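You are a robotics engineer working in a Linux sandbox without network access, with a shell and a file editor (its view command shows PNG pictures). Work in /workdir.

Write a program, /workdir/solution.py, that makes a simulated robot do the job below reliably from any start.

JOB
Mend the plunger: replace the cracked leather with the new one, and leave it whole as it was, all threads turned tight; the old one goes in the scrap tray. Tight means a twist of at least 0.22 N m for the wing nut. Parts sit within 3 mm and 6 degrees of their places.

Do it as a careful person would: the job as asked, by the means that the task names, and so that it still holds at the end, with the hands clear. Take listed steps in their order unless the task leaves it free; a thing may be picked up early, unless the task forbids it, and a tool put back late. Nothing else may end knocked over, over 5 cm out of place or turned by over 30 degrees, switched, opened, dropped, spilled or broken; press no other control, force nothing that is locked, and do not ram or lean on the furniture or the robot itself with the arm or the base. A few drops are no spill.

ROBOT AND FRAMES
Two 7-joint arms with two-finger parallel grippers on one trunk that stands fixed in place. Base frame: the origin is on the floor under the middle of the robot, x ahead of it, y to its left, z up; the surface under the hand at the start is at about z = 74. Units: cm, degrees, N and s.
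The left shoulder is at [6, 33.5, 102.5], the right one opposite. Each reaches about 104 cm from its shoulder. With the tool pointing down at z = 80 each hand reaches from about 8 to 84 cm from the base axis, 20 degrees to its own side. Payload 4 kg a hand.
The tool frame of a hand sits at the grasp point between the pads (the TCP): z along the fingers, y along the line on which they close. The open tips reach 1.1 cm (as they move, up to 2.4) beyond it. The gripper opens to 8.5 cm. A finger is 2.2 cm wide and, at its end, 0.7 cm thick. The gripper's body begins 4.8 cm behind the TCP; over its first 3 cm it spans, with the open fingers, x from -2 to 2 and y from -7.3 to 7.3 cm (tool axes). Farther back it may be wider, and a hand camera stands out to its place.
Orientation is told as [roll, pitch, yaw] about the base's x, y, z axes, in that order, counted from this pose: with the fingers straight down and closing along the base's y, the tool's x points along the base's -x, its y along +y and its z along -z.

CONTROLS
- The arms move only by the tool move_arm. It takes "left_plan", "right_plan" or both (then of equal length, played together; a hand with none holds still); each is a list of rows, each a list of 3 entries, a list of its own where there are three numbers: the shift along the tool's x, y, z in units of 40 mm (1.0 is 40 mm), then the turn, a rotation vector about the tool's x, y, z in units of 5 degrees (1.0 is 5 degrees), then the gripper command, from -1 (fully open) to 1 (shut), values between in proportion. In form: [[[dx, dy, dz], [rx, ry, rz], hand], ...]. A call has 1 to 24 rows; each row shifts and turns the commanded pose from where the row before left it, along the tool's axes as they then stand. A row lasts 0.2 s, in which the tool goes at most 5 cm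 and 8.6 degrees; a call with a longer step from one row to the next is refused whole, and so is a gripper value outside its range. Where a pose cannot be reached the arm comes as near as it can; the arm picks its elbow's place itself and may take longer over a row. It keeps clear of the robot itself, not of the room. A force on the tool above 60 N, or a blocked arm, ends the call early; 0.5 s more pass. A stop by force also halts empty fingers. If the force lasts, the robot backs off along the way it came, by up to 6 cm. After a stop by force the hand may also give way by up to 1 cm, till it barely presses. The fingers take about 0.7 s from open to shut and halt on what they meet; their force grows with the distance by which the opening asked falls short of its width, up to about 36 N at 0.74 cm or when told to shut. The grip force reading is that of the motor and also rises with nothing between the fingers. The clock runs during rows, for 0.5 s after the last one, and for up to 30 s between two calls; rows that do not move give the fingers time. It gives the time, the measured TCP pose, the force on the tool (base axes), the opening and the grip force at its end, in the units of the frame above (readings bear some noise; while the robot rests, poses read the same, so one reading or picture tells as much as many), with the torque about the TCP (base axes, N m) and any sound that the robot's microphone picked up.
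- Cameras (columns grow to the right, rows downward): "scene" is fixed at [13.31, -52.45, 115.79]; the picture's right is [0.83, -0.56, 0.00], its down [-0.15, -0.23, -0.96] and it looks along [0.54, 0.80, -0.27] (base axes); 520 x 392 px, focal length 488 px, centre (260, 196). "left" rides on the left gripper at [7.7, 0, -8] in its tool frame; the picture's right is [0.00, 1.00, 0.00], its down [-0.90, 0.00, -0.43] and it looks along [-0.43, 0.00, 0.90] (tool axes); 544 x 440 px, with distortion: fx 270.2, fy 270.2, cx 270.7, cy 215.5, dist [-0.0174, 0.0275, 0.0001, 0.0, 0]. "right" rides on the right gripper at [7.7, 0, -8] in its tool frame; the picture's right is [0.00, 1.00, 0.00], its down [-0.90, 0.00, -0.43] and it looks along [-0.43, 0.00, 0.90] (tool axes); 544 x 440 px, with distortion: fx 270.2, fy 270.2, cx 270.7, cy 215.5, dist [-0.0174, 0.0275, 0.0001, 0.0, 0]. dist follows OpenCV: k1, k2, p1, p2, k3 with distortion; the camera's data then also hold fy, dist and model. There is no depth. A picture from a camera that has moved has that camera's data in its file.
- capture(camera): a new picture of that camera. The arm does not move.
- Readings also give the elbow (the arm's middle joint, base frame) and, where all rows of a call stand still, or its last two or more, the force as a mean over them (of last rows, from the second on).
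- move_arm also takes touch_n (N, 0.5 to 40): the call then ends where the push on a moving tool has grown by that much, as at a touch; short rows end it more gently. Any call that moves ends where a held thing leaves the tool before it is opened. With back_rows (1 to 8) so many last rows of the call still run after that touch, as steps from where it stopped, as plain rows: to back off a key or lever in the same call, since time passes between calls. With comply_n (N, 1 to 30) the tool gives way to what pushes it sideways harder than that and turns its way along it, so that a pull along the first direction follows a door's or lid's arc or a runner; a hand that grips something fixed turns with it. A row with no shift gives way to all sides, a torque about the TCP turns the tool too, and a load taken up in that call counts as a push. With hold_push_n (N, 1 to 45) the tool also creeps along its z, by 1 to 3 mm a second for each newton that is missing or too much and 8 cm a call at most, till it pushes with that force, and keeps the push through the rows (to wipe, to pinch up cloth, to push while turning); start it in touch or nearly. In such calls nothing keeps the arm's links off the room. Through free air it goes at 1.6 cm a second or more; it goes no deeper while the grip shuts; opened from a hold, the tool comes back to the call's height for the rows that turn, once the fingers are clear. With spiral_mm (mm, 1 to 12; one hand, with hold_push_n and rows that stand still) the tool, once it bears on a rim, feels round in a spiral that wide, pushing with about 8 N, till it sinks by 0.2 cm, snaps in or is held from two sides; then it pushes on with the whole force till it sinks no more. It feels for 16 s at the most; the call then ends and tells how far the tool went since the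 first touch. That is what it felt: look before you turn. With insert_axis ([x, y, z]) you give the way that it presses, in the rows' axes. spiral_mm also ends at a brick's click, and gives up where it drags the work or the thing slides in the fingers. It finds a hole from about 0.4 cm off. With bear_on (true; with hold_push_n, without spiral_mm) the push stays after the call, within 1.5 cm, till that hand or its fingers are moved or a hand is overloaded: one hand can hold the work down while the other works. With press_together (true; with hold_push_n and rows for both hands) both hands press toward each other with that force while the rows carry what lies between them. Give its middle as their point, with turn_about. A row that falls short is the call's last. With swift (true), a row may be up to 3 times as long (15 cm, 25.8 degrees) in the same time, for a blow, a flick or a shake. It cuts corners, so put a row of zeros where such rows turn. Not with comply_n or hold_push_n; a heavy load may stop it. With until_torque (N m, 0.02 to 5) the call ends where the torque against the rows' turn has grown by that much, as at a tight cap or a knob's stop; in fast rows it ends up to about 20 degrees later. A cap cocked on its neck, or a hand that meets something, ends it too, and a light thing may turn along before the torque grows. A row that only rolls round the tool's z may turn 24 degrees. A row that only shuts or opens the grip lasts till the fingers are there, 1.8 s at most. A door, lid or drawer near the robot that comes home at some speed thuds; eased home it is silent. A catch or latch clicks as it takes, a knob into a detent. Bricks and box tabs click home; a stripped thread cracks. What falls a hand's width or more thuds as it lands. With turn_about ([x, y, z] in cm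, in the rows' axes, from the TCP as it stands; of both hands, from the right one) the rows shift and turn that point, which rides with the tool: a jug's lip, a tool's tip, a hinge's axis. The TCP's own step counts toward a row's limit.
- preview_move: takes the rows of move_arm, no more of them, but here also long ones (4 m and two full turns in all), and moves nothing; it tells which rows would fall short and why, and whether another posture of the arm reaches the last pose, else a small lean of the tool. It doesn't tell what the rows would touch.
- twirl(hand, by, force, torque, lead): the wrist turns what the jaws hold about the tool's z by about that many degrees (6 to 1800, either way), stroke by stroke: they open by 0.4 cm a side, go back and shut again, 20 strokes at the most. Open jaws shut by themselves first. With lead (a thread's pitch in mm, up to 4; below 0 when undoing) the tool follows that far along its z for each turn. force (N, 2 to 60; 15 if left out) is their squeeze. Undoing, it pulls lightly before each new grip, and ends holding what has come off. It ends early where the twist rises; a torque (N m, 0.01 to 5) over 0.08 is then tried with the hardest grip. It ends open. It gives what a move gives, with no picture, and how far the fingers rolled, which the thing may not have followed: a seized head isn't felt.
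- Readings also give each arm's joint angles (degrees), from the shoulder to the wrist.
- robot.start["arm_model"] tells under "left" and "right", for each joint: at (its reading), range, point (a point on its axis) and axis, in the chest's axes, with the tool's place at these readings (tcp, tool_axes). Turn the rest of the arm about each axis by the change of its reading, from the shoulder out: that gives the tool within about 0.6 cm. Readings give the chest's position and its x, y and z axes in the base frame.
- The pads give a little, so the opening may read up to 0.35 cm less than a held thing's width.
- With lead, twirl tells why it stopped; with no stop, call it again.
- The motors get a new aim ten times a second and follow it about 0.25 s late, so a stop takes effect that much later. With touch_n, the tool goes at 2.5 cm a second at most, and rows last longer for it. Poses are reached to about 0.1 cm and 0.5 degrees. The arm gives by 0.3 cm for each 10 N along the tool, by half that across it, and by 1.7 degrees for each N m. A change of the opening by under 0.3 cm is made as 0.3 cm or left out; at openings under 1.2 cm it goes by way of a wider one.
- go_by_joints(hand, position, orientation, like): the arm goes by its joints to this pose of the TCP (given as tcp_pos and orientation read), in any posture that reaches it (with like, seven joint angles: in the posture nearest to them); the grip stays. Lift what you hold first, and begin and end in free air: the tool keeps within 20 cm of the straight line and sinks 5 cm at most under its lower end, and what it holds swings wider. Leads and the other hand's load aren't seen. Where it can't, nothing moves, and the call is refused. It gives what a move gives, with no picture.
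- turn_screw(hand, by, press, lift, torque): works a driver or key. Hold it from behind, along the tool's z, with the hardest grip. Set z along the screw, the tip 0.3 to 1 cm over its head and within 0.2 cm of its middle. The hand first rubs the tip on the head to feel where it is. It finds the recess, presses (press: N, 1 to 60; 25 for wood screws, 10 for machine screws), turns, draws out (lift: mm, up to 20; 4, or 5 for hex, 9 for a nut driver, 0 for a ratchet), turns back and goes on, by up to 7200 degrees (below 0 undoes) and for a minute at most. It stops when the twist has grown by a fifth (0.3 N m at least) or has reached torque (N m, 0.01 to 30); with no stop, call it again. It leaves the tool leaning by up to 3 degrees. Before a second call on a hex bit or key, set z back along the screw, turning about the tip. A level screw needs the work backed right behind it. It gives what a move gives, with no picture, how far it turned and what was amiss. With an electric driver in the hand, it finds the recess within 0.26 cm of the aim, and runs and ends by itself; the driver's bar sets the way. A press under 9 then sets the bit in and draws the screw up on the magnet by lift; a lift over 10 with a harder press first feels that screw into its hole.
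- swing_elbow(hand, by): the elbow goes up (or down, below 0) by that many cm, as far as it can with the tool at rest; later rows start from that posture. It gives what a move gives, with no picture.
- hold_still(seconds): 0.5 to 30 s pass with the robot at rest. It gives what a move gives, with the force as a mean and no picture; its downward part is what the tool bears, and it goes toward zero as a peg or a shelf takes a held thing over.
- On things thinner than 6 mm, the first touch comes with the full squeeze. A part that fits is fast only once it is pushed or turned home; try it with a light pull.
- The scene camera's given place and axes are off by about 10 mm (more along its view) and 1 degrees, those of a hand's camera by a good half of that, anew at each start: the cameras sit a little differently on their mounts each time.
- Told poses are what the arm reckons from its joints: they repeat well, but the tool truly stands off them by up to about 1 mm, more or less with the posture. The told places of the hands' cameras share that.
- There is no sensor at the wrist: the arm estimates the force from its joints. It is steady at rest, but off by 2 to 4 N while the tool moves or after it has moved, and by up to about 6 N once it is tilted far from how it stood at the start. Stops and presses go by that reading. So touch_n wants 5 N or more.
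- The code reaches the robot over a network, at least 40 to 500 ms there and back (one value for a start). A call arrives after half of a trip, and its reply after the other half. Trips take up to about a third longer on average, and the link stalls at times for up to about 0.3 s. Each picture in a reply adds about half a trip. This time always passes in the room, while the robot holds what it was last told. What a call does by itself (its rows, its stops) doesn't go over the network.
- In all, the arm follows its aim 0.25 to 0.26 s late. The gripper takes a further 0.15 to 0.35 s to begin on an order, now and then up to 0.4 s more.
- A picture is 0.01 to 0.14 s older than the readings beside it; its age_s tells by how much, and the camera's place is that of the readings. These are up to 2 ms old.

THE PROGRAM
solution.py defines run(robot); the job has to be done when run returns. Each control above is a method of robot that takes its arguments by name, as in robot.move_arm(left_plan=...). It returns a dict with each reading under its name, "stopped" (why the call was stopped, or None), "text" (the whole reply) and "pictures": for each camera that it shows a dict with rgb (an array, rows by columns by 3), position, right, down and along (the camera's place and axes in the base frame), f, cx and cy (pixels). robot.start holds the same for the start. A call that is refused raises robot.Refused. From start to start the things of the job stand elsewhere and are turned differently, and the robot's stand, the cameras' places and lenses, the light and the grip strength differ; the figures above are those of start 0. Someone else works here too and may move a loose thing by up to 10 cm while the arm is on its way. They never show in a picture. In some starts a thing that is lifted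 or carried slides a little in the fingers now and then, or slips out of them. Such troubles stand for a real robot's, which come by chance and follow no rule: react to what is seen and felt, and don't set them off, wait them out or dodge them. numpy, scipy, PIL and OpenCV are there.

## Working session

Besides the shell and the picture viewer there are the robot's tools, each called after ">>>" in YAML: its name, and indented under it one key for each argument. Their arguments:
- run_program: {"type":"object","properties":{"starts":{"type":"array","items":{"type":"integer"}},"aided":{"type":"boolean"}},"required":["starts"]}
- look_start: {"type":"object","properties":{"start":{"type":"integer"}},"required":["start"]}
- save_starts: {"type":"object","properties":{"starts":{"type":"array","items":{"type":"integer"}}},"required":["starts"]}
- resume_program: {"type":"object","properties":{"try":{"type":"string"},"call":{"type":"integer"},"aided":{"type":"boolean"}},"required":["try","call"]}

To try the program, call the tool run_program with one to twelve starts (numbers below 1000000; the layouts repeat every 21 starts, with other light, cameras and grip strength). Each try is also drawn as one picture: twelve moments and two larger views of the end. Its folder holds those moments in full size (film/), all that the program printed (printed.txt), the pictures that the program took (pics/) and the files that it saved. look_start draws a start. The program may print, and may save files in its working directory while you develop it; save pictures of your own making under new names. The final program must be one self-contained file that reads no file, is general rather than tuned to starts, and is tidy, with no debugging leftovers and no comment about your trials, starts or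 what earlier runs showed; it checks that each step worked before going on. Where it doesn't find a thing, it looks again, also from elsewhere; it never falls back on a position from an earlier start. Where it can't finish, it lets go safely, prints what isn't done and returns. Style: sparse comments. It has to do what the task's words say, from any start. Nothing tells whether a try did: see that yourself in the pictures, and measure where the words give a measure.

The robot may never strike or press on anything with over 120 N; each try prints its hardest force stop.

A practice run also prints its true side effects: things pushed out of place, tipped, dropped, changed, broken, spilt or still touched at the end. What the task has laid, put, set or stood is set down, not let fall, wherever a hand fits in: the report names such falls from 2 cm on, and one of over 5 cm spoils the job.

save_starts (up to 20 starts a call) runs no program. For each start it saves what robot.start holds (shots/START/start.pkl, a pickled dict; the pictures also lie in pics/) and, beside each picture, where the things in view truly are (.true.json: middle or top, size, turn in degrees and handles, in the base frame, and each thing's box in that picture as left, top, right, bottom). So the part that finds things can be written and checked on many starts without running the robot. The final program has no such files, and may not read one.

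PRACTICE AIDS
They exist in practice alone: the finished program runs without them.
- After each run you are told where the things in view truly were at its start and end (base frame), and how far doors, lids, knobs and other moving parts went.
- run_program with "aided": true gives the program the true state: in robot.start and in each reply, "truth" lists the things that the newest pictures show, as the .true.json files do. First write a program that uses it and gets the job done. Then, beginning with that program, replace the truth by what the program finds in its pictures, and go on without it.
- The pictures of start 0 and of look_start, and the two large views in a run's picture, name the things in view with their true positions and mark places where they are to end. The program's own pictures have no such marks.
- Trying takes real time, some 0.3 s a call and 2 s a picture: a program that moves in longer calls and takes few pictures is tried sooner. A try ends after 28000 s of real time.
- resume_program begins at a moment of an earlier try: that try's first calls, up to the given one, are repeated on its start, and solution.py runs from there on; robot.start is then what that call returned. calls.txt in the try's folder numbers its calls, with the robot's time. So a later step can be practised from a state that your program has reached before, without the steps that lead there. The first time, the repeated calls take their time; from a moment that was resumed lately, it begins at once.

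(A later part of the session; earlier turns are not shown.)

```bash
cd /workdir && wc -l src/*.py && cat src/motion.py
```

```text
   76 src/aided.py
  118 src/bench.py
    7 src/exp.py
  512 src/job.py
   32 src/logger.py
  251 src/motion.py
  196 src/motion_old.py
   77 src/parts.py
  222 src/vision.py
 1491 total
"""Mends the plunger: strips it to the cracked leather, fits the new one, builds it up again and scraps the old one."""
from dataclasses import dataclass

import cv2
import numpy as np
from scipy.optimize import least_squares
from scipy.spatial.transform import Rotation

UP = np.array([0.0, 0.0, 1.0])
DOWN = np.diag([-1.0, 1.0, -1.0])
OPEN = 8.5


class Trouble(Exception):
    """A step did not work out, but may at another try."""


class Hopeless(Exception):
    """A step cannot be done."""


# ---------------------------------------------------------------- geometry

def turned(rotvec):
    return Rotation.from_rotvec(np.asarray(rotvec, float), degrees=True).as_matrix()


def rotvec(matrix):
    return Rotation.from_matrix(matrix).as_rotvec(degrees=True)


def tool_axes(yaw, pitch=0.0):
    return turned(yaw * UP) @ turned([0, pitch, 0]) @ DOWN


def tilt(axis):
    return float(np.degrees(np.arccos(np.clip(axis[2], -1, 1))))


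def righting(axis):
    """The shortest turn that stands this axis upright."""
    hinge = np.cross(axis, UP)
    return turned(tilt(axis) * hinge / (length(hinge) + 1e-9))


def wrap(angle, period=360.0):
    return (angle + period / 2) % period - period / 2


def heading(v):
    return float(np.degrees(np.arctan2(v[1], v[0])))


def length(v):
    return float(np.linalg.norm(v))


def point(xy, z):
    return np.array([xy[0], xy[1], z], float)


def grid(*axes):
    return np.stack(np.meshgrid(*axes, indexing="ij"), -1)


def tip_reach(opening):
    """How far the finger tips stand beyond the TCP at this opening."""
    return float(np.interp(opening, [0.5, 2.3, 4.05, 5.7, 7.05, 8.5], [2.45, 2.42, 2.27, 1.98, 1.66, 1.12]))


# ---------------------------------------------------------------- moving

class Arm:
    """One arm. Rows are relative to the commanded pose, so that pose is tracked as aim and aim_axes."""

    def __init__(self, robot, side, readings):
        self.robot, self.side, self.readings = robot, side, readings
        self.sign = 1.0 if side == "left" else -1.0
        model = robot.start["arm_model"][side]
        joints = np.array(model["point"])
        self.shoulder = np.array(readings["chest position"]) + joints[1]
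        self.span = length(joints[3] - joints[1]) + length(joints[5] - joints[3])
        self.hand_length = length(np.array(model["tcp"]) - joints[5])
        self.rest_pos = self.shoulder + [30.0, 7.0 * self.sign, 2.0]
        self.aim, self.aim_axes = self.pos, self.axes
        self.asked = OPEN
        self.mount = np.zeros(6)  # shift and turn of the hand's camera from its told pose
        self.held = None
        self.load_foot, self.load_axes = np.zeros(3), DOWN  # pose of the held part in the tool's frame

    def read(self, name):
        return np.array(self.readings[f"{self.side}_{name}"], float)

    @property
    def pos(self):
        return self.read("tcp_pos")

    @property
    def axes(self):
        return Rotation.from_euler("xyz", self.read("orientation"), degrees=True).as_matrix() @ DOWN

    @property
    def width(self):
        return float(self.read("width"))

    @property
    def yaw(self):
        return wrap(heading(self.aim_axes[:, 1]) - 90)

    def look(self):
        return View(self, self.robot.capture(camera=self.side)["pictures"][self.side])

    def bearing(self, xy):
        return heading(np.asarray(xy)[:2] - self.shoulder[:2])

    def slack(self, pos, axes=DOWN):
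        """The arm's spare reach at this pose."""
        return self.span - 0.7 - np.linalg.norm(pos - self.hand_length * axes[:, 2] - self.shoulder, axis=-1)

    def nearest(self, pos):
        """pos, drawn in toward the shoulder till the hand can hang there."""
        inward = point(self.shoulder - pos, 0)
        return next(p for p in pos + np.linspace(0, 1, 100)[:, None] * inward if self.slack(p) > 0)

    def wrist_angle(self, xy, yaw):
        """About where the last joint stands with the tool pointing down there."""
        return wrap(180 + self.sign * (self.bearing(xy) - yaw))

    def easy_yaw(self, xy):
        """The yaw nearest to straight ahead that keeps the last joint off its limit."""
        return self.sign * max(0.0, self.sign * self.bearing(xy) + 22)

    def row(self, shift=(0, 0, 0), turn=(0, 0, 0), opening=None):
        if opening is not None:
            self.asked = opening
        return [[float(s) / 4 for s in shift], [float(t) / 5 for t in turn],
                float(np.clip(1 - 2 * self.asked / OPEN, -1, 1))]

    def rows_to(self, pos, axes, step, turn=0.0):
        """Rows along a straight line; turn gives the way round for the turn about the vertical."""
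        spin = turn * UP
        rest = rotvec(self.aim_axes.T @ turned(-spin) @ axes)
        way = pos - self.aim
        count = max(1, int(np.ceil(max(length(way) / step, (abs(turn) + length(rest)) / 8))))
        poses = [turned(spin * k / count) @ self.aim_axes @ turned(rest * k / count) for k in range(count + 1)]
        return [self.row(a.T @ way / count, rotvec(a.T @ b)) for a, b in zip(poses, poses[1:])]

    def roll_rows(self, angle, step=12.0):
        count = max(1, int(np.ceil(abs(angle) / step)))
        return [self.row(turn=[0, 0, angle / count])] * count

    def play(self, rows, **options):
        """Runs the rows; returns why they were stopped, or None."""
        for first in range(0, len(rows), 24):
            batch = rows[first:first + 24]
            try:
                reply = self.robot.move_arm(**{f"{self.side}_plan": batch}, **options)
            except self.robot.Refused as why:
                raise Trouble(f"a move was refused: {why}") from why
            self.readings.update(reply)
            for shift, turn, _ in batch:
                self.aim = self.aim + self.aim_axes @ np.array(shift) * 4
                self.aim_axes = self.aim_axes @ turned(np.array(turn) * 5)
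            stop = reply["stopped"]
            if "spiral_mm" in options or (stop and "row's line" not in stop):
                self.aim, self.aim_axes = self.pos, self.axes
            elif stop:
                way = self.aim_axes @ np.array(batch[0][0]) / (length(batch[0][0]) + 1e-9)
                self.aim = self.aim + way * (way @ (self.pos - self.aim))
            elif "hold_push_n" in options:
                self.aim[2] = self.pos[2]
            if self.held and (self.width < 0.3 or "left the tool" in (stop or "")):
                raise Trouble(f"the {self.held.name} slipped out of the fingers")
            if stop:
                return stop
        return None

    def go(self, pos, axes=None, opening=None, step=3.5):
        """Moves through free air and checks that it got there."""
        pos, axes = np.array(pos, float), self.aim_axes if axes is None else axes
        if opening is not None:
            self.asked = opening
        for _ in range(2):
            yaw = heading(axes[:, 1]) - 90
            about = 0.0
            if max(tilt(-axes[:, 2]), tilt(-self.aim_axes[:, 2])) < 30:
                swing = wrap(self.bearing(pos) - self.bearing(self.aim))
                about = swing - self.sign * (self.wrist_angle(pos, yaw) - self.wrist_angle(self.aim, self.yaw))
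            stop = self.play(self.rows_to(pos, axes, step, about + wrap(yaw - self.yaw - about)) + [self.row()])
            gap, skew = self.pos - self.aim, rotvec(self.aim_axes.T @ self.axes)
            short = length(gap) > 0.5 or length(skew) > 2.5
            gain = 1.0 if short else 0.2
            self.aim, self.aim_axes = self.aim + gain * gap, self.aim_axes @ turned(gain * skew)
            if stop or not short:
                break
        if stop or short:
            raise Trouble(f"the {self.side} arm did not get to {pos.round(1)}: {stop or 'out of reach'}")

    def rise(self, z, **options):
        self.go(point(self.aim, z), **options)

    def settle(self, pos, axes=None, **options):
        """Goes there and works off what the joints' friction leaves."""
        self.go(pos, axes, **options)
        for _ in range(3):
            miss = pos - self.pos
            if length(miss[:2]) < 0.05:
                break
            self.aim = self.aim - 0.45 * miss
            self.go(pos, axes)

    def feel(self, pos, force=6.0, step=0.25):
        """Moves slowly to pos; tells whether something stopped it."""
        return bool(self.play(self.rows_to(pos, self.aim_axes, step), touch_n=force))

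    def lower(self, z, **options):
        return self.feel(point(self.aim, z), **options)

    def jaws(self, opening):
        self.held, self.load_foot, self.load_axes = None, np.zeros(3), DOWN
        self.play([self.row(opening=opening)])

    def clamp(self, part, width):
        self.jaws(0)
        if not 0.8 * width < self.width < width + 0.35:
            raise Trouble(f"the fingers did not get the {part.name}")

    def hold(self, part, foot, axes):
        """Notes that the fingers hold this part, which stands at that pose."""
        self.held, self.load_foot, self.load_axes = part, (foot - self.pos) @ self.axes, self.axes.T @ axes

    @property
    def foot(self):
        return self.pos + self.axes @ self.load_foot

    def pose_for(self, foot, yaw):
        """The tool's pose that has the held part upright with its foot there."""
        axes = righting(tool_axes(yaw) @ self.load_axes[:, 2]) @ tool_axes(yaw)
        return foot - axes @ self.load_foot, axes

    def unfold(self):
        """Takes up the plain elbow-up posture at the resting place."""
        yaw = self.easy_yaw(self.rest_pos)
        like = [-self.sign * self.bearing(self.rest_pos), 5, 0, 100, 0, 75, 158]
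        try:
            self.readings.update(self.robot.go_by_joints(
                hand=self.side, position=self.rest_pos.tolist(), orientation=[0.0, 0.0, yaw], like=like))
        except self.robot.Refused as why:
            print(f"The {self.side} arm keeps its posture: {why}")
        self.aim, self.aim_axes = self.pos, self.axes
        self.go(self.rest_pos, tool_axes(yaw), OPEN)
```

```bash
cd /workdir && cat src/job.py
```

```text
# ---------------------------------------------------------------- the job

class Mender:
    def __init__(self, robot):
        readings = dict(robot.start)
        self.main, self.helper = Arm(robot, "right", readings), Arm(robot, "left", readings)
        self.bench = Bench()
        self.thread = 0.0  # degrees by which the nut stands short of its seat
        self.wing_yaw = 0.0

    def other(self, arm):
        return self.helper if arm is self.main else self.main

    @property
    def cruise(self):
        """The TCP's height at which the fingers and any part in them pass over the plunger."""
        return self.bench.table + ROD_TOP + 4.5

    # ---- getting about

    def travel(self, arm, pos, axes=None, opening=None):
        """Up, across and down again, with the other arm out of the way."""
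        self.rest(self.other(arm))
        axes = tool_axes(arm.easy_yaw(pos)) if axes is None else axes
        if length((pos - arm.aim)[:2]) > 1.5 or length(rotvec(arm.aim_axes.T @ axes)) > 15:
            if arm.aim[2] < self.cruise - 0.3:
                arm.rise(self.cruise)
            if pos[2] < self.cruise - 0.3:
                arm.go(point(pos, self.cruise), axes, opening)
        arm.go(pos, axes, opening)

    def rest(self, arm):
        if length(arm.aim - arm.rest_pos) > 3:
            if arm.aim[2] < self.cruise - 0.3:
                arm.rise(self.cruise)
            arm.go(arm.rest_pos, tool_axes(arm.easy_yaw(arm.rest_pos)))

    def view_from(self, arm, xy, above=0.0):
        self.travel(arm, arm.nearest(point(xy, self.cruise + above)), opening=OPEN)
        return arm.look()

    def views_around(self, arm, near):
        """Views of that place, then from round about, then of the whole bench through either hand."""
        if near is not None:
            for shift in ((0, 0), (-6, 9), (-6, -9), (5, 12), (5, -12)):
                yield self.view_from(arm, np.maximum(near + shift, [30, -60]))
        for hand in (arm, self.other(arm)):
            for x, y in ((48, 14), (36, 8), (36, 32), (58, 44), (64, 22), (58, 0)):
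                yield self.view_from(hand, (x, hand.sign * y), 8)

    def let_go(self):
        """After a mishap: gets both hands empty and clear of the work."""
        for arm in (self.main, self.helper):
            part = arm.held
            if part:
                self.bench.lying[part] = arm.pos[:2]
                threaded = length(arm.foot[:2] - self.bench.rod) < 1 and arm.foot[2] < self.bench.table + ROD_TOP - 0.4
                if arm.width > 0.3 and not threaded and "left the tool" not in (arm.readings["stopped"] or ""):
                    self.park(arm, [arm])
            arm.held = None
            if arm.asked < arm.width - 0.2:
                arm.jaws(min(OPEN, arm.width + 1.3))
        for arm in (self.main, self.helper):
            if arm.aim[2] < self.cruise - 0.3:
                if tilt(-arm.aim_axes[:, 2]) > 30:
                    arm.go(arm.aim - 10 * arm.aim_axes[:, 2])
                arm.rise(self.cruise)

    def attempt(self, step, *arguments, tries=5):
        for count in range(tries):
            try:
                if count:
                    self.let_go()
                return step(*arguments)
            except Trouble as trouble:
                print(f"Setback: {trouble}.")
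        raise Hopeless("it went wrong too often")

    # ---- getting to know the bench

    def find_plunger(self):
        bench = self.bench
        for arm in (self.helper, self.main):
            arm.unfold()
        for view in self.views_around(self.main, None):
            if bench.spot_plunger(view, view.arm.pos + [8, 0, 0], 35):
                if self.main.slack(point(bench.rod, self.cruise)) < -3:
                    self.main, self.helper = self.helper, self.main
                if bench.spot_plunger(self.view_from(self.main, bench.rod - [7, 0], 5), bench.rod, 12):
                    return
        raise Hopeless("the plunger is nowhere to be seen")

    def feel_table(self):
        arm, bench = self.main, self.bench
        xy = bench.free_spot([arm])
        while self.view_from(arm, xy).share(BARE, bench.at(xy, 0) + offsets_within(2.5, 2.5, 0, step=0.5)) < 0.9:
            bench.blocked.append(xy)
            xy = bench.free_spot([arm])
            if len(bench.blocked) > 6:
                raise Hopeless("there is no free place on the table")
        arm.rise(bench.table + 7, opening=0)
        if not arm.lower(bench.table - 3, force=8, step=0.3):
            raise Hopeless("the table is not where it should be")
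        felt = arm.pos[2] - tip_reach(0)
        note("table", felt)
        if abs(felt - bench.table) > 0.4:
            bench.table = felt
        arm.rise(self.cruise)
        bench.blocked.clear()

    def measure_plunger(self):
        """Views from all sides give both the rod's place and how the camera truly sits."""
        arm, bench = self.main, self.bench
        views = [self.view_from(arm, bench.rod - [6, 0], 5)]
        if not bench.spot_plunger(views[0], bench.rod, 12):
            raise Trouble("the plunger is not where it was seen")
        for turn in (20, 110, 200, 290):
            over = arm.nearest(point(bench.rod, self.cruise - 0.8))
            arm.go(over, tool_axes(arm.bearing(over) + arm.sign * (turn + 10)))
            views.append(arm.look())
        bench.calibrate(arm, views, 5)
        note("rod", bench.rod, arm.mount)
        for view in views:
            if bench.spot(view, NEW, bench.rod, 30):
                break

    def find_tray(self):
        arm, bench = self.helper, self.bench
        views = [self.view_from(arm, bench.rod + [-8, arm.sign * aside], 6) for aside in (14, 4)]
        bench.calibrate(arm, views, 0.01)
        note("mount", arm.mount)
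        if not any(map(bench.spot_tray, views)) and not any(map(bench.spot_tray, self.views_around(arm, None))):
            raise Hopeless("the scrap tray is nowhere to be seen")
        note("tray", bench.tray, bench.tray_yaw)

    def find(self, part, arm):
        for view in self.views_around(arm, self.bench.lying.get(part)):
            pose = self.bench.spot(view, part, view.arm.pos, 24)
            if pose:
                return pose
        raise Hopeless(f"the {part.name} is nowhere to be seen")

    # ---- loose parts

    def plan_grasp(self, part, foot, axes, arm):
        """The hand, and its pose, that get at the part with the most room, this hand and upright if they can."""
        options = []
        for hand in (arm, self.other(arm)):
            easy = hand.easy_yaw(foot)
            yaws = heading(axes[:, 0]) + np.array([0, 180]) if part is NUT else easy + np.arange(0, 360, 15)
            for yaw, lean in grid(yaws, [0, -10, 10, -20, 20, -28, 28]).reshape(-1, 2):
                tool = tool_axes(yaw, lean)
                pos = foot + (part.bite + 1.1 * abs(tool[2, 0])) * UP - tip_reach(part.width) * tool[:, 2]
                if hand.slack(point(pos, self.cruise), tool) > 0 and abs(hand.wrist_angle(pos, yaw)) < 166:
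                    room = min(self.bench.room(pos, tool, part.opening, part), 1.0)
                    winding = abs(hand.wrist_angle(pos, yaw) - hand.wrist_angle(pos, easy))
                    cost = winding / 900 + 0.4 * (hand is not arm) + (0.5 + abs(lean) / 100 if lean else 0)
                    options.append((room - cost, hand, pos, tool))
        if not options:
            raise Hopeless(f"the {part.name} is out of reach")
        return max(options, key=lambda option: option[0])[1:]

    def pick(self, part, arm):
        """Grips the part where it lies; returns the hand that has it."""
        foot, axes = self.find(part, arm)
        for _ in range(5):
            hand, pos, tool = self.plan_grasp(part, foot, axes, arm)
            self.travel(hand, pos + 4 * UP, tool, max(part.opening, 6.0))
            seen = self.bench.spot(hand.look(), part, foot, 12) or self.find(part, hand)
            shift, spin = seen[0] - foot, wrap(heading(seen[1][:, 0]) - heading(axes[:, 0]), 180)
            foot, axes = seen
            if length(shift) < 0.8 and abs(spin) < 12 and length(hand.aim - pos) < 5:
                break
        else:
            raise Trouble(f"the {part.name} does not stay put")
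        pos, tool = pos + shift, turned(spin * UP) @ tool
        hand.settle(pos + 2.6 * UP, tool, opening=part.opening)
        if hand.lower(pos[2], step=0.5) and hand.pos[2] > pos[2] + 0.25:
            raise Trouble(f"a finger met something beside the {part.name}")
        hand.settle(pos)
        hand.clamp(part, part.width)
        between = foot + tool[:, 1] * (tool[:, 1] @ (hand.pos - foot))
        hand.hold(part, between, turned(hand.yaw * UP))
        del self.bench.lying[part]
        return hand

    def take(self, part, arm):
        """Gets the part squarely into that hand, by way of a better place on the table if need be."""
        for _ in range(3):
            hand = self.pick(part, arm)
            if hand is arm and tilt(-hand.load_axes[:, 2]) < 3:
                return
            self.park(hand, [hand, arm])
        raise Trouble(f"the {part.name} cannot be gripped squarely")

    def check_grip(self, arm):
        """Looks whether the held part has slid in the fingers, and notes by how much."""
        view, part = arm.look(), arm.held
        foot, axes = arm.foot, arm.axes @ arm.load_axes
        oval = np.diag([1, min(1.0, arm.width / part.width), 1])
        pivot = foot + axes[:, 2] * (part.bite + 0.6)
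        swings = [turned(angle * arm.axes[:, 1]) for angle in range(-24, 25, 6)]
        poses = [(pivot + swing @ (foot - pivot), swing @ axes @ oval) for swing in swings]
        spread = [0.2, 0.2, 0.2, 3, 3, 4 * (part is NUT)]
        stayed = view.refine(part.shape, foot, axes @ oval, spread)
        rough = view.search(part.shape, poses, offsets_within(0.9, 0, 0.7) @ arm.axes.T)
        slid = view.refine(part.shape, *rough[1:], spread)
        score, seen_foot, seen_axes = slid if slid[0] > stayed[0] + 0.08 else stayed
        # Small changes along the line of sight, across the pads or in tilt are below what one view can tell.
        shift, sight = seen_foot - foot, (foot - view.eye) / length(foot - view.eye)
        shift -= sight * np.clip(shift @ sight, -0.4, 0.4) + arm.axes[:, 1] * (shift @ arm.axes[:, 1])
        swing = rotvec(axes.T @ seen_axes @ np.linalg.inv(oval))[1]
        note("grip", part.name, stayed[0], slid[0], (seen_foot - foot) @ arm.axes, shift @ arm.axes, swing)
        if score > part.match:
            arm.hold(part, foot + shift, axes @ turned([0, swing * (abs(swing) > 3.5), 0]))
        return view

    def set_down(self, arm, xy):
        """Lowers the held part on that place; tells whether it got down there."""
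        part, floor = arm.held, self.bench.at(xy, self.bench.floor(xy))
        pos, axes = arm.pose_for(floor, arm.yaw)
        self.travel(arm, pos + 2.8 * UP, axes)
        arm.lower(pos[2] - 0.8)
        note("down", part.name, arm.foot[2] - floor[2])
        if arm.foot[2] > floor[2] + 0.8:
            return False
        arm.jaws(part.opening)
        self.bench.lying[part] = floor[:2]
        arm.rise(self.cruise)
        return True

    def park(self, arm, arms):
        """Sets the held part down on a free place that these arms reach."""
        bench = self.bench
        bench.blocked.clear()
        for _ in range(6):
            xy = bench.free_spot(arms, arm.held)
            self.travel(arm, point(xy, self.cruise), arm.pose_for(0, arm.easy_yaw(xy))[1])
            view = self.check_grip(arm)
            bare = view.share(BARE, bench.at(xy, 0) + offsets_within(3, 4, 0, step=0.5) @ turned(-arm.yaw * UP))
            note("bare", bare)
            if bare > 0.85 and self.set_down(arm, xy):
                return
            bench.blocked.append(xy)
        raise Hopeless("there is no free place on the table")

    # ---- work on the rod

    def over_rod(self, part, yaw=None):
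        """Looks down on the plunger; the part's pose if it is the topmost there."""
        arm, bench = self.main, self.bench
        axes = None if yaw is None else tool_axes(yaw)
        self.travel(arm, point(bench.rod, self.cruise), axes, OPEN)
        pose = bench.spot_on_rod(arm.look(), part)
        if not pose:
            arm.go(arm.aim, tool_axes(arm.bearing(bench.rod) + arm.sign * 100), OPEN)
            pose = bench.spot_on_rod(arm.look(), part)
        note("on rod", part.name, pose and (pose[0] - bench.at(bench.rod, part.seat), round(heading(pose[1][:, 0]))))
        if pose:
            bench.lying.pop(part, None)
        return pose

    def rod_yaw(self, part):
        """The hand's yaw for this part; for the follower its camera points away from the other hand."""
        return 110 * self.helper.sign if part is FOLLOWER else self.main.easy_yaw(self.bench.rod)

    def grip_on_rod(self, part, z, yaw):
        arm, foot = self.main, point(self.bench.rod, z)
        pos = foot + part.hang * UP
        self.travel(arm, pos + 2.6 * UP, tool_axes(yaw), part.opening)
        arm.settle(pos + 2.6 * UP)
        if arm.lower(pos[2], step=0.5) and arm.pos[2] > pos[2] + 0.25:
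            raise Trouble(f"a finger met something beside the {part.name}")
        arm.settle(pos)
        arm.clamp(part, part.width)

    def lift_off(self, part):
        arm = self.main
        arm.hold(part, arm.pos - part.hang * UP, turned(arm.yaw * UP))
        if arm.lower(self.bench.table + ROD_TOP + 0.6 + part.hang, force=40, step=0.5):
            arm.lower(arm.pos[2] - 1.2)
            raise Trouble(f"the {part.name} does not come off")

    def steady_leather(self):
        """The other hand takes the cracked leather from the side, lest it cling to the follower."""
        arm, bench = self.helper, self.bench
        axes = tool_axes(self.rod_yaw(FOLLOWER), 80)
        pos = bench.at(bench.rod, OLD.seat + 0.8) - (tip_reach(OLD.width) - 1.0) * axes[:, 2]
        arm.go(pos - 16 * axes[:, 2] + 8 * UP, axes, OPEN)
        arm.go(pos - 6 * axes[:, 2])
        if arm.feel(pos, force=10, step=0.5) and length(arm.pos - pos) > 0.5:
            raise Trouble("the second hand met something on its way to the leather")
        arm.clamp(OLD, OLD.width)

    def leave_leather(self):
        arm = self.helper
        arm.jaws(OPEN)
        arm.go(arm.aim - 7 * arm.aim_axes[:, 2])
        arm.go(arm.aim - 9 * arm.aim_axes[:, 2] + 8 * UP)
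        self.rest(arm)

    def remove(self, part):
        arm, bench = self.main, self.bench
        pose = self.over_rod(part)
        if not pose:
            self.find(part, arm)
            return
        if part is NUT:
            self.unscrew(pose)
        elif part is FOLLOWER:
            self.grip_on_rod(part, bench.table + part.seat, self.rod_yaw(part))
            self.steady_leather()
            stuck = arm.lower(arm.aim[2] + 2.5, force=40)
            self.leave_leather()
            if stuck or arm.width < 0.8 * part.width:
                raise Trouble("the follower does not part from the leather")
        else:
            self.grip_on_rod(part, bench.table + part.seat, self.rod_yaw(part))
        self.lift_off(part)
        self.park(arm, [arm, self.helper] if part is OLD else [arm])

    def slip_on(self, yaw):
        """Lowers the held part over the rod till it bears."""
        arm, bench, part = self.main, self.bench, self.main.held
        top = bench.at(bench.rod, ROD_TOP)
        self.travel(arm, *arm.pose_for(top + 0.6 * UP, yaw))
        self.check_grip(arm)
        if tilt(-arm.load_axes[:, 2]) > (3 if part is NUT else 15) or abs(arm.load_foot[0]) > (0.25 if part is NUT else 0.7):
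            raise Trouble(f"the {part.name} has slid in the fingers")
        arm.settle(*arm.pose_for(top + 0.5 * UP, yaw))
        home = bench.table + part.seat + arm.pos[2] - arm.foot[2]
        arm.lower(home - 0.6)
        note("seat", part.name, arm.pos[2] - home)
        if part is not NUT and arm.pos[2] > home + 0.6:
            arm.play([arm.row()] * 3, hold_push_n=8, spiral_mm=5, insert_axis=(-UP @ arm.aim_axes).tolist())
            arm.lower(home - 0.6, force=8)
            note("seat after spiral", part.name, arm.pos[2] - home)
            if arm.pos[2] > home + 0.8:
                arm.lower(self.cruise, force=30, step=0.5)
                raise Trouble(f"the {part.name} does not go down the rod")

    def fit(self, part):
        arm, bench = self.main, self.bench
        if part in bench.lying and length(bench.lying[part] - bench.rod) < 4 and self.over_rod(part):
            return
        self.take(part, arm)
        self.slip_on(self.rod_yaw(part))
        arm.jaws(part.opening)
        bench.lying[part] = bench.rod
        pose = self.over_rod(part)
        if not pose or pose[0][2] > bench.table + part.seat + 0.45:
            raise Trouble(f"the {part.name} is not on its seat")

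    # ---- the wing nut

    def stroke_room(self, way):
        """How far the hand may roll from here: way 1 tightens, way -1 undoes."""
        return 90 + way * wrap(self.main.yaw - self.main.bearing(self.bench.rod) - 180)

    def wrist_middle(self, yaw, bias=0):
        """Of yaw and its opposite, the one that leaves the wrist nearer to the middle of its range."""
        middle = self.main.bearing(self.bench.rod) + 180 + bias
        return middle + wrap(yaw - middle, 180)

    def grip_nut(self, pose):
        self.grip_on_rod(NUT, self.nut_foot[2], self.wrist_middle(heading(pose[1][:, 0])))

    @property
    def nut_foot(self):
        return self.bench.at(self.bench.rod, NUT.seat + np.clip(PITCH * self.thread / 360, 0, 0.85))

    def regrip_nut(self, roll):
        arm, pos = self.main, self.nut_foot + NUT.hang * UP
        arm.jaws(NUT.opening)
        if roll:
            arm.play(arm.roll_rows(roll))
        if length(arm.pos - pos) > 0.15:
            arm.aim[2] = arm.pos[2]
            arm.settle(pos)
        arm.clamp(NUT, NUT.width)

    def turn_nut(self, angle, step=12.0, **options):
        arm, yaw = self.main, self.main.yaw
        stop = arm.play(arm.roll_rows(angle, step), **options)
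        self.thread -= angle / 2 + wrap(yaw - arm.yaw - angle / 2)
        if abs(arm.width - NUT.width) > 0.35 or (stop and "torque" not in stop):
            raise Trouble("the fingers lost their hold on the nut's wings")
        return stop

    def nut_is_free(self):
        """Tugs at the nut; if its thread holds it, the hand goes back."""
        arm, z = self.main, self.main.pos[2]
        arm.play([arm.row([0, 0, -0.4])])
        if arm.pos[2] - z > 0.2:
            return True
        arm.play([arm.row([0, 0, 0.4])])
        return False

    def unscrew(self, pose):
        if not self.thread:
            self.wing_yaw = heading(pose[1][:, 0])
        self.grip_nut(pose)
        for _ in range(24):
            self.turn_nut(-self.stroke_room(-1))
            if self.nut_is_free():
                note("thread", self.thread)
                return
            self.regrip_nut(180)
        raise Trouble("the wing nut does not come off")

    def start_nut(self):
        arm, bench = self.main, self.bench
        pose = length(bench.lying.get(NUT, bench.rod) - bench.rod) < 4 and self.over_rod(NUT)
        if pose:
            self.grip_nut(pose)
        else:
            self.take(NUT, arm)
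            self.slip_on(self.wrist_middle(self.wing_yaw + 22, 60))
        arm.held = None
        bench.lying[NUT] = bench.rod
        thread = self.thread
        self.turn_nut(max(120, self.stroke_room(1)), hold_push_n=5)
        if self.nut_is_free():
            self.thread = thread
            self.lift_off(NUT)
            raise Trouble("the wing nut did not catch the thread")
        del bench.lying[NUT]
        arm.jaws(NUT.opening)

    def tighten_nut(self):
        """Spins the nut down, then turns it slowly till it resists, and once more from a new grip."""
        arm = self.main
        pose = self.over_rod(NUT, arm.yaw)
        if not pose:
            raise Trouble("the wing nut is not seen on the rod")
        self.grip_nut(pose)
        stops = 0
        for _ in range(60):
            room, slow = self.stroke_room(1), stops or self.thread < 330
            if room < 15 and not stops:
                self.regrip_nut(room - 180)
                continue
            angle, step = (24, 1.5) if stops else (60, 3) if slow else (min(room, self.thread - 270), 12)
            stop = self.turn_nut(angle, step, until_torque=TIGHT + 0.1 * (not slow))
            stops = stops + 1 if stop else 0
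            slow and note("turn", angle, self.thread, stops, arm.yaw, arm.width, arm.pos[2])
            if stops == 2:
                break
            if stop or (slow and self.stroke_room(1) >= 15):
                self.regrip_nut(0)
        else:
            raise Trouble("the wing nut does not get tight")
        arm.jaws(NUT.opening)
        pose = self.over_rod(NUT, arm.yaw)
        if not pose or pose[0][2] > self.bench.table + NUT.seat + 0.3:
            raise Trouble("the wing nut is not down on the disc")

    # ---- the old leather

    def scrap(self):
        bench = self.bench
        arm = max((self.main, self.helper), key=lambda hand: hand.slack(point(bench.tray, self.cruise)))
        if bench.floor(self.find(OLD, arm)[0]):
            return
        self.take(OLD, arm)
        for back in (0, 5, 10):
            self.travel(arm, arm.nearest(point(bench.tray + [3 - back, 0], self.cruise + 4 + back)))
            if bench.spot_tray(self.check_grip(arm)):
                break
        else:
            self.park(arm, [arm])
            any(map(bench.spot_tray, self.views_around(arm, bench.tray)))
            raise Trouble("the scrap tray is not where it was")
        self.travel(arm, point(bench.tray, self.cruise))
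        if not self.set_down(arm, bench.tray):
            raise Trouble("the cracked leather did not get down into the tray")
        if not bench.floor(self.find(OLD, arm)[0]):
            raise Trouble("the cracked leather is not in the tray")

    def work(self):
        steps = [("find the plunger", self.find_plunger),
                 ("feel the table", self.feel_table),
                 ("measure the plunger", self.measure_plunger),
                 ("find the scrap tray", self.find_tray)]
        steps += [(f"take off the {part.name}", self.remove, part) for part in (NUT, DISC, FOLLOWER, OLD)]
        steps += [(f"fit the {part.name}", self.fit, part) for part in (NEW, FOLLOWER, DISC)]
        steps += [("start the wing nut", self.start_nut),
                  ("tighten the wing nut", self.tighten_nut),
                  ("put the cracked leather in the scrap tray", self.scrap)]
        try:
            while steps:
                note("STEP", steps[0][0], self.main.readings["t"])
                self.attempt(*steps[0][1:])
                del steps[0]
            print("The plunger is mended and the cracked leather is in the scrap tray.")
        except Hopeless as why:
            print(f"Giving up, as {why}. Not done: {', '.join(step[0] for step in steps)}.")
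        try:
            self.attempt(self.withdraw, tries=2)
        except Hopeless:
            print("The hands could not be brought to rest.")

    def withdraw(self):
        self.let_go()
        for arm in (self.helper, self.main):
            self.rest(arm)


def run(robot):
    Mender(robot).work()
```

```bash
cd /workdir && cat src/vision.py src/parts.py
```

```text
# ---------------------------------------------------------------- seeing

CELL = 0.25


def sample(image, pixels):
    pixels = np.asarray(pixels, np.float32)
    flat = pixels.reshape(-1, pixels.shape[-2], 2)
    values = cv2.remap(image, flat, None, cv2.INTER_LINEAR, borderMode=cv2.BORDER_REPLICATE)
    return values.reshape(pixels.shape[:-1] + image.shape[2:])


def blur(image, sigma):
    return cv2.GaussianBlur(image, (0, 0), sigma)


def ramp(value, low, high):
    return np.clip((value - low) / (high - low), 0, 1)


def offsets_within(*halves, step=0.1):
    return grid(*(np.linspace(-h, h, 1 + 2 * round(h / step)) for h in halves)).reshape(-1, 3)


class View:
    """A picture from a hand camera, its colours taken relative to the table's."""

    def __init__(self, arm, picture):
        self.arm, self.lens = arm, picture
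        self.frame = np.array([picture["right"], picture["down"], picture["along"]], float)
        rgb = picture["rgb"].astype(np.float32)
        self.clear = self.beside_gripper(rgb.shape[:2])
        upper = rgb[:len(rgb) * 2 // 3:4, ::4].reshape(-1, 3)
        self.image = blur(rgb / np.median(upper, axis=0).astype(np.float32), 0.7)
        self.slopes = [cv2.Sobel(self.image, -1, *order, scale=1 / 8) for order in ((1, 0), (0, 1))]
        red, green, blue = np.log(self.image + 0.05).transpose(2, 0, 1)
        detail = blur(abs(blur(green, 0.7) - blur(green, 1.8)), 2.5)
        self.looks = np.dstack([green, red - green, green - blue, detail / np.median(detail)])
        self.grain = float(np.median(np.linalg.norm(np.dstack(self.slopes)[::4, ::4], axis=2)))

    @property
    def eye(self):
        return np.array(self.lens["position"], float) + self.arm.mount[:3] @ self.frame

    def project(self, points):
        local = (points - self.eye) @ (turned(self.arm.mount[3:]) @ self.frame).T
        depth = np.maximum(local[..., 2], 0.5)
        x, y = local[..., 0] / depth, local[..., 1] / depth
        k1, k2, p1, p2, k3 = self.lens.get("dist", np.zeros(5))
        r2 = np.minimum(x * x + y * y, 3.0)
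        gain = 1 + r2 * (k1 + r2 * (k2 + r2 * k3)) + 2 * (p1 * y + p2 * x)
        return np.stack([self.lens["cx"] + self.lens["f"] * (x * gain + p2 * r2),
                         self.lens["cy"] + self.lens.get("fy", self.lens["f"]) * (y * gain + p1 * r2)], -1)

    def beside_gripper(self, size):
        """1 where the picture shows the room, 0 at its border and on the gripper."""
        half, tip = self.arm.width / 2, tip_reach(self.arm.width)
        boxes = [([-1.1, 1.1], [half - 0.1, half + 0.8], [tip - 3.9, tip]),
                 ([-0.8, 0.8], [half + 0.5, half + 1.5], [tip - 5.5, tip - 0.6]),
                 ([-1.9, 1.9], [half, half + 2.6], [-6.5, tip - 4.8]),
                 ([-1.9, 1.9], [0.0, 6.0], [-7.0, -4.8])]
        mask = np.zeros(size, np.float32)
        mask[4:-4, 4:-4] = 1
        for box in boxes:
            for side in (1, -1):
                corners = self.arm.pos + (grid(*box).reshape(-1, 3) * [1, side, 1]) @ self.arm.axes.T
                cv2.fillConvexPoly(mask, cv2.convexHull(self.project(corners).astype(np.int32)), 0)
        return mask

    def tinted(self, tint):
        low, high = np.array(tint, float).T
        return (cv2.inRange(self.looks, low, high) > 0) * self.clear

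    def share(self, tint, points):
        """What part of these points shows in that tint."""
        return float(sample(self.tinted(tint), self.project(points)).mean())

    def chart(self, tint, centre, half):
        """That tint as a map of the level plane through centre, with the place of each cell."""
        steps = np.arange(-half, half, CELL)
        places = centre + grid(steps, steps, [0])[:, :, 0]
        return sample(self.tinted(tint), self.project(places)), places

    def blobs(self, tint, radius, centre, half):
        """Middles of the round patches of that tint and size near centre, the plainest first."""
        chart, places = self.chart(tint, centre, half + 2 * radius)
        response = blur(chart, 0.55 * radius / CELL) - blur(chart, 1.1 * radius / CELL)
        peaks = (response == cv2.dilate(response, np.ones((5, 5), np.uint8))) & (response > 0.1)
        peaks &= np.linalg.norm(places - centre, axis=2) < half
        return places[peaks][np.argsort(-response[peaks])]

    def rectangles(self, tint, centre, half):
        """The large patches of that tint near centre: middle, short and long side, heading of the short one."""
        chart, places = self.chart(tint, centre, half)
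        count, labels = cv2.connectedComponents((blur(chart, 1) > 0.5).astype(np.uint8))
        for patch in (places[labels == k][:, :2] for k in range(1, count)):
            if len(patch) * CELL ** 2 > 25:
                middle, sides, angle = cv2.minAreaRect(patch.astype(np.float32))
                yield np.array(middle), np.sort(sides), wrap(angle + 90 * (sides[0] > sides[1]), 180)

    def agreement(self, shape, pos, axes, offsets=np.zeros((1, 3))):
        """For each offset of the pose, how well the picture bears out the shape's edges: 0 not at all, 1 fully."""
        points, tangents = shape.shown(self, pos, axes)
        if len(points) < 20:
            return np.zeros(len(offsets))
        points = pos + points @ axes.T
        nx, ny = self.trace(points, tangents @ axes.T)[1].T[..., None].astype(np.float32)
        pixels = self.project(offsets[:, None] + points)
        gx, gy = (sample(slope, pixels) for slope in self.slopes)
        across, along = ((gx * nx + gy * ny) ** 2).sum(-1), ((gx * ny - gy * nx) ** 2).sum(-1)
        return np.mean((across - along) / (across + along + (2.5 * self.grain) ** 2), axis=1)

    def search(self, shape, poses, offsets):
        """The best of these poses, each tried at all offsets: its agreement, position and axes."""
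        scores = np.array([self.agreement(shape, pos, axes, offsets) for pos, axes in poses])
        pose, offset = np.unravel_index(scores.argmax(), scores.shape)
        return scores.max(), poses[pose][0] + offsets[offset], poses[pose][1]

    def refine(self, shape, pos, axes, spread):
        """Fits a nearly right pose, which may be off by spread: three shifts and three turns."""
        def place(change):
            return pos + change[:3], turned(change[3:]) @ axes
        pose = place(align([(self, shape)], place, np.zeros(6), np.maximum(spread, 0.002), [3, 2]))
        return (self.agreement(shape, *pose)[0], *pose)

    def trace(self, points, tangents):
        """Where edge points show, and the directions across their edges."""
        pixels = self.project(points)
        along = self.project(points + 0.02 * tangents) - pixels
        return pixels, along[..., ::-1] * [1, -1] / (np.linalg.norm(along, axis=-1, keepdims=True) + 1e-9)

    def edges_near(self, pixels, normals, reach, tint=None):
        """The best edge across each pixel: its distance, and its contrast against the grain."""
        steps = np.arange(-reach - 1.5, reach + 1.6, 0.5)
        lines = pixels[:, None] + steps[:, None] * normals[:, None]
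        aside = (normals[:, ::-1] * [1, -1])[:, None]
        image = blur(self.tinted(tint), 1) if tint else self.image
        strips = np.atleast_3d(sum(sample(image, lines + k * aside) for k in (-1.5, 0, 1.5))) / 3
        slope = np.linalg.norm(strips[:, 4:] - strips[:, :-4], axis=2) / 2 / self.grain
        before, here, after = slope[:, :-2], slope[:, 1:-1], slope[:, 2:]
        peaks = here * (here > before) * (here >= after)
        best = np.arange(len(pixels)), np.argmax(peaks / (1 + (1.5 * steps[3:-3] / reach) ** 2), axis=1)
        nudge = (after - before)[best] / np.maximum((2 * here - before - after)[best], 1e-6) / 4
        return steps[3:-3][best[1]] + np.clip(nudge, -0.25, 0.25), peaks[best]


def ring(radius, height):
    angles = np.linspace(0, 2 * np.pi, 25 if radius < 1.5 else 61)
    return np.stack([radius * np.cos(angles), radius * np.sin(angles), np.full_like(angles, height)], -1)


def chain(corners, step):
    corners = np.array(corners, float)
    legs = [np.linspace(a, b, int(length(b - a) / step) + 2)[:-1] for a, b in zip(corners, corners[1:])]
    return np.vstack(legs + [corners[-1:]])


def lathe(profile, cell=0.025):
    """The test for lying inside a turned body with this outline of (radius, height)."""
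    corners = (np.array(profile) / cell).round().astype(np.int32) + 1
    body = cv2.fillPoly(np.zeros(corners.max(0)[::-1] + 2, np.uint8), [corners], 1)
    body = cv2.erode(body, np.ones((3, 3), np.uint8)) > 0

    def inside(x, y, z):
        cells = [np.clip(v / cell + 1.5, 0, n - 1).astype(int) for v, n in zip((z, np.hypot(x, y)), body.shape)]
        return body[tuple(cells)]
    return inside


class Shape:
    """A thing's sharp edges, and a test for its inside to tell which of them are hidden."""

    def __init__(self, edges, inside):
        self.points = np.vstack([(e[1:] + e[:-1]) / 2 for e in edges])
        steps = np.vstack([np.diff(e, axis=0) for e in edges])
        self.tangents = steps / np.linalg.norm(steps, axis=1, keepdims=True)
        self.inside = inside

    def shown(self, view, pos, axes):
        """The edge points and tangents, in the thing's own frame, that this view can see."""
        rays = (view.eye - pos) @ axes - self.points
        rays /= np.linalg.norm(rays, axis=1, keepdims=True)
        way = self.points[:, None] + np.geomspace(0.05, 20, 90)[:, None] * rays[:, None]
        keep = ~self.inside(*way.transpose(2, 0, 1)).any(1)
        keep &= sample(view.clear, view.project(pos + self.points @ axes.T)) > 0.9
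        return self.points[keep], self.tangents[keep]


def align(sights, place, start, spread, reaches, tint=None):
    """Fits parameters so that the shapes' edges lie on those in the pictures.

    sights are (view, shape) pairs, place turns the parameters into a pose, spread is how far each may be off.
    """
    values = start = np.array(start, float)
    spread = np.array(spread, float)
    for reach in reaches:
        pos, axes = place(values)
        pairs = []
        for view, shape in sights:
            points, tangents = shape.shown(view, pos, axes)
            if len(points) < 8:
                continue
            pixels, normals = view.trace(pos + points @ axes.T, tangents @ axes.T)
            shift, contrast = view.edges_near(pixels, normals, reach, tint)
            pairs.append((view, points, pixels + shift[:, None] * normals, normals, ramp(contrast, 1.0, 2.5)))
        if not pairs:
            break

        def misses(trial):
            pos, axes = place(trial)
            return np.concatenate([((view.project(pos + points @ axes.T) - found) * normals).sum(1)
                                   for view, points, found, normals, _ in pairs])

        weights = np.concatenate([pair[-1] for pair in pairs])
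        trust = weights
        for scale in (reach, reach / 2, reach / 4):
            values = least_squares(lambda v: np.r_[trust * misses(v), 2 * (v - start) / spread],
                                   values, method="lm", x_scale=spread, max_nfev=5 * (len(values) + 1)).x
            trust = weights / np.sqrt(1 + (2 * misses(values) / scale) ** 2)
    return values


# ---------------------------------------------------------------- the things of the job

def turned_shape(profile, edges):
    return Shape([ring(*profile[k]) for k in edges], lathe(profile))


def plate_shape(height=0.6):
    column = lathe([(0, 0), (3.2, 0), (3.2, 11.1), (2.9, 13.2), (0, 13.2)])
    corners = PLATE_SIZE / 2 * [(1, 1), (-1, 1), (-1, -1), (1, -1), (1, 1)]

    def inside(x, y, z):
        return column(x, y, z) | ((abs(x) < corners[0, 0]) & (abs(y) < corners[0, 1]) & (z < height))
    return Shape([chain([point(c, z) for c in corners], 0.4) for z in (0, height)], inside)


def nut_shape(half=0.18):
    hub = [(0.43, 0), (0.98, 0), (0.78, 1.03), (0.43, 1.03)]
    wing = [(0.85, 0.1), (1.2, 0.25), (1.95, 1.2), (2.0, 2.1), (1.75, 2.3), (1.2, 2.0), (0.75, 1.0)]
    in_hub, in_wing = lathe(hub), lathe(wing)
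    edges = [ring(*corner) for corner in hub]
    edges += [chain([(face, side * r, h) for r, h in wing], 0.2) for face in (-half, half) for side in (-1, 1)]
    return Shape(edges, lambda x, y, z: in_hub(x, y, z) | (in_wing(0, y, z) & (abs(x) < half)))


@dataclass(eq=False)
class Part:
    name: str
    shape: Shape
    tint: list
    patch: tuple    # radius and height of a ring on it that shows the tint
    match: float    # the agreement from which it counts as seen
    seat: float     # height of its foot over the table when it is on the plunger
    width: float    # where it is gripped
    opening: float  # of the fingers on their way there
    bite: float     # height of the finger tips over its foot

    @property
    def hang(self):
        """How far its foot lies under the TCP."""
        return self.bite + tip_reach(self.width)

    @property
    def radius(self):
        return np.hypot(*self.shape.points[:, :2].T).max()


# Ranges of log brightness, log red/green and log green/blue against the table, and of fine detail.
ANY = (-999, 999)
BLUE = [ANY, (-2, -0.2), (-2, -0.18), ANY]
RED = [ANY, (0.55, 3), (-0.4, 0.3), ANY]
TAN = [(-1.2, 1), (0.17, 0.5), (0.22, 0.6), ANY]
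BRASS = [ANY, (0, 0.5), (0.62, 4), ANY]
WHITE = [(0.18, 3), (-0.25, 0.12), (-0.25, 0.15), ANY]
DARK = [(-3, -0.45), (-0.02, 0.3), (-0.12, 0.22), ANY]
STEEL = [(-3, 0.05), (-0.15, 0.06), (-0.18, 0.15), (4, 999)]
BARE = [(-0.6, 0.4), (-0.12, 0.12), (-0.12, 0.12), (0, 5)]

PLATE_SIZE = np.array([9.0, 12.0])
TRAY_SIZE = np.array([11.0, 13.0])
TRAY_FLOOR, TRAY_RIM = 0.4, 2.5
ROD_TOP = 14.05
PITCH = 0.125
TIGHT = 0.36

PLATE = plate_shape()
CROWN = turned_shape([(0, 12.25), (2.6, 12.25), (2.6, 13.0), (0.95, 13.1), (0.78, 14.1), (0, 14.1)], [1, 2, 4])
CUP = turned_shape([(0.45, 0), (2.65, 0), (2.85, 1.6), (2.53, 1.6), (2.35, 0.4), (0.45, 0.38)], [0, 1, 2, 3, 5])
FLANGED = turned_shape([(0.45, 0), (2.28, 0), (2.28, 0.48), (1.19, 0.68), (1.19, 2.27), (0.45, 2.27)], range(6))
WASHER = turned_shape([(0.46, 0), (2.6, 0.06), (2.6, 0.82), (2.5, 0.9), (0.46, 0.8)], [1, 2, 4])

NUT = Part("wing nut", nut_shape(), STEEL, (0.6, 1.0), 0.28, 13.1, 4.0, 5.4, 0.48)
DISC = Part("guide disc", WASHER, WHITE, (1.8, 0.8), 0.55, 12.2, 5.2, 6.8, 0.12)
FOLLOWER = Part("follower", FLANGED, BRASS, (1.7, 0.6), 0.45, 9.9, 2.4, 3.6, 1.3)
OLD = Part("cracked leather", CUP, DARK, (1.8, 0.7), 0.45, 9.5, 5.6, 7.4, 0.15)
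NEW = Part("new leather", CUP, TAN, (1.8, 0.7), 0.5, 9.5, 5.6, 7.2, 0.15)
```

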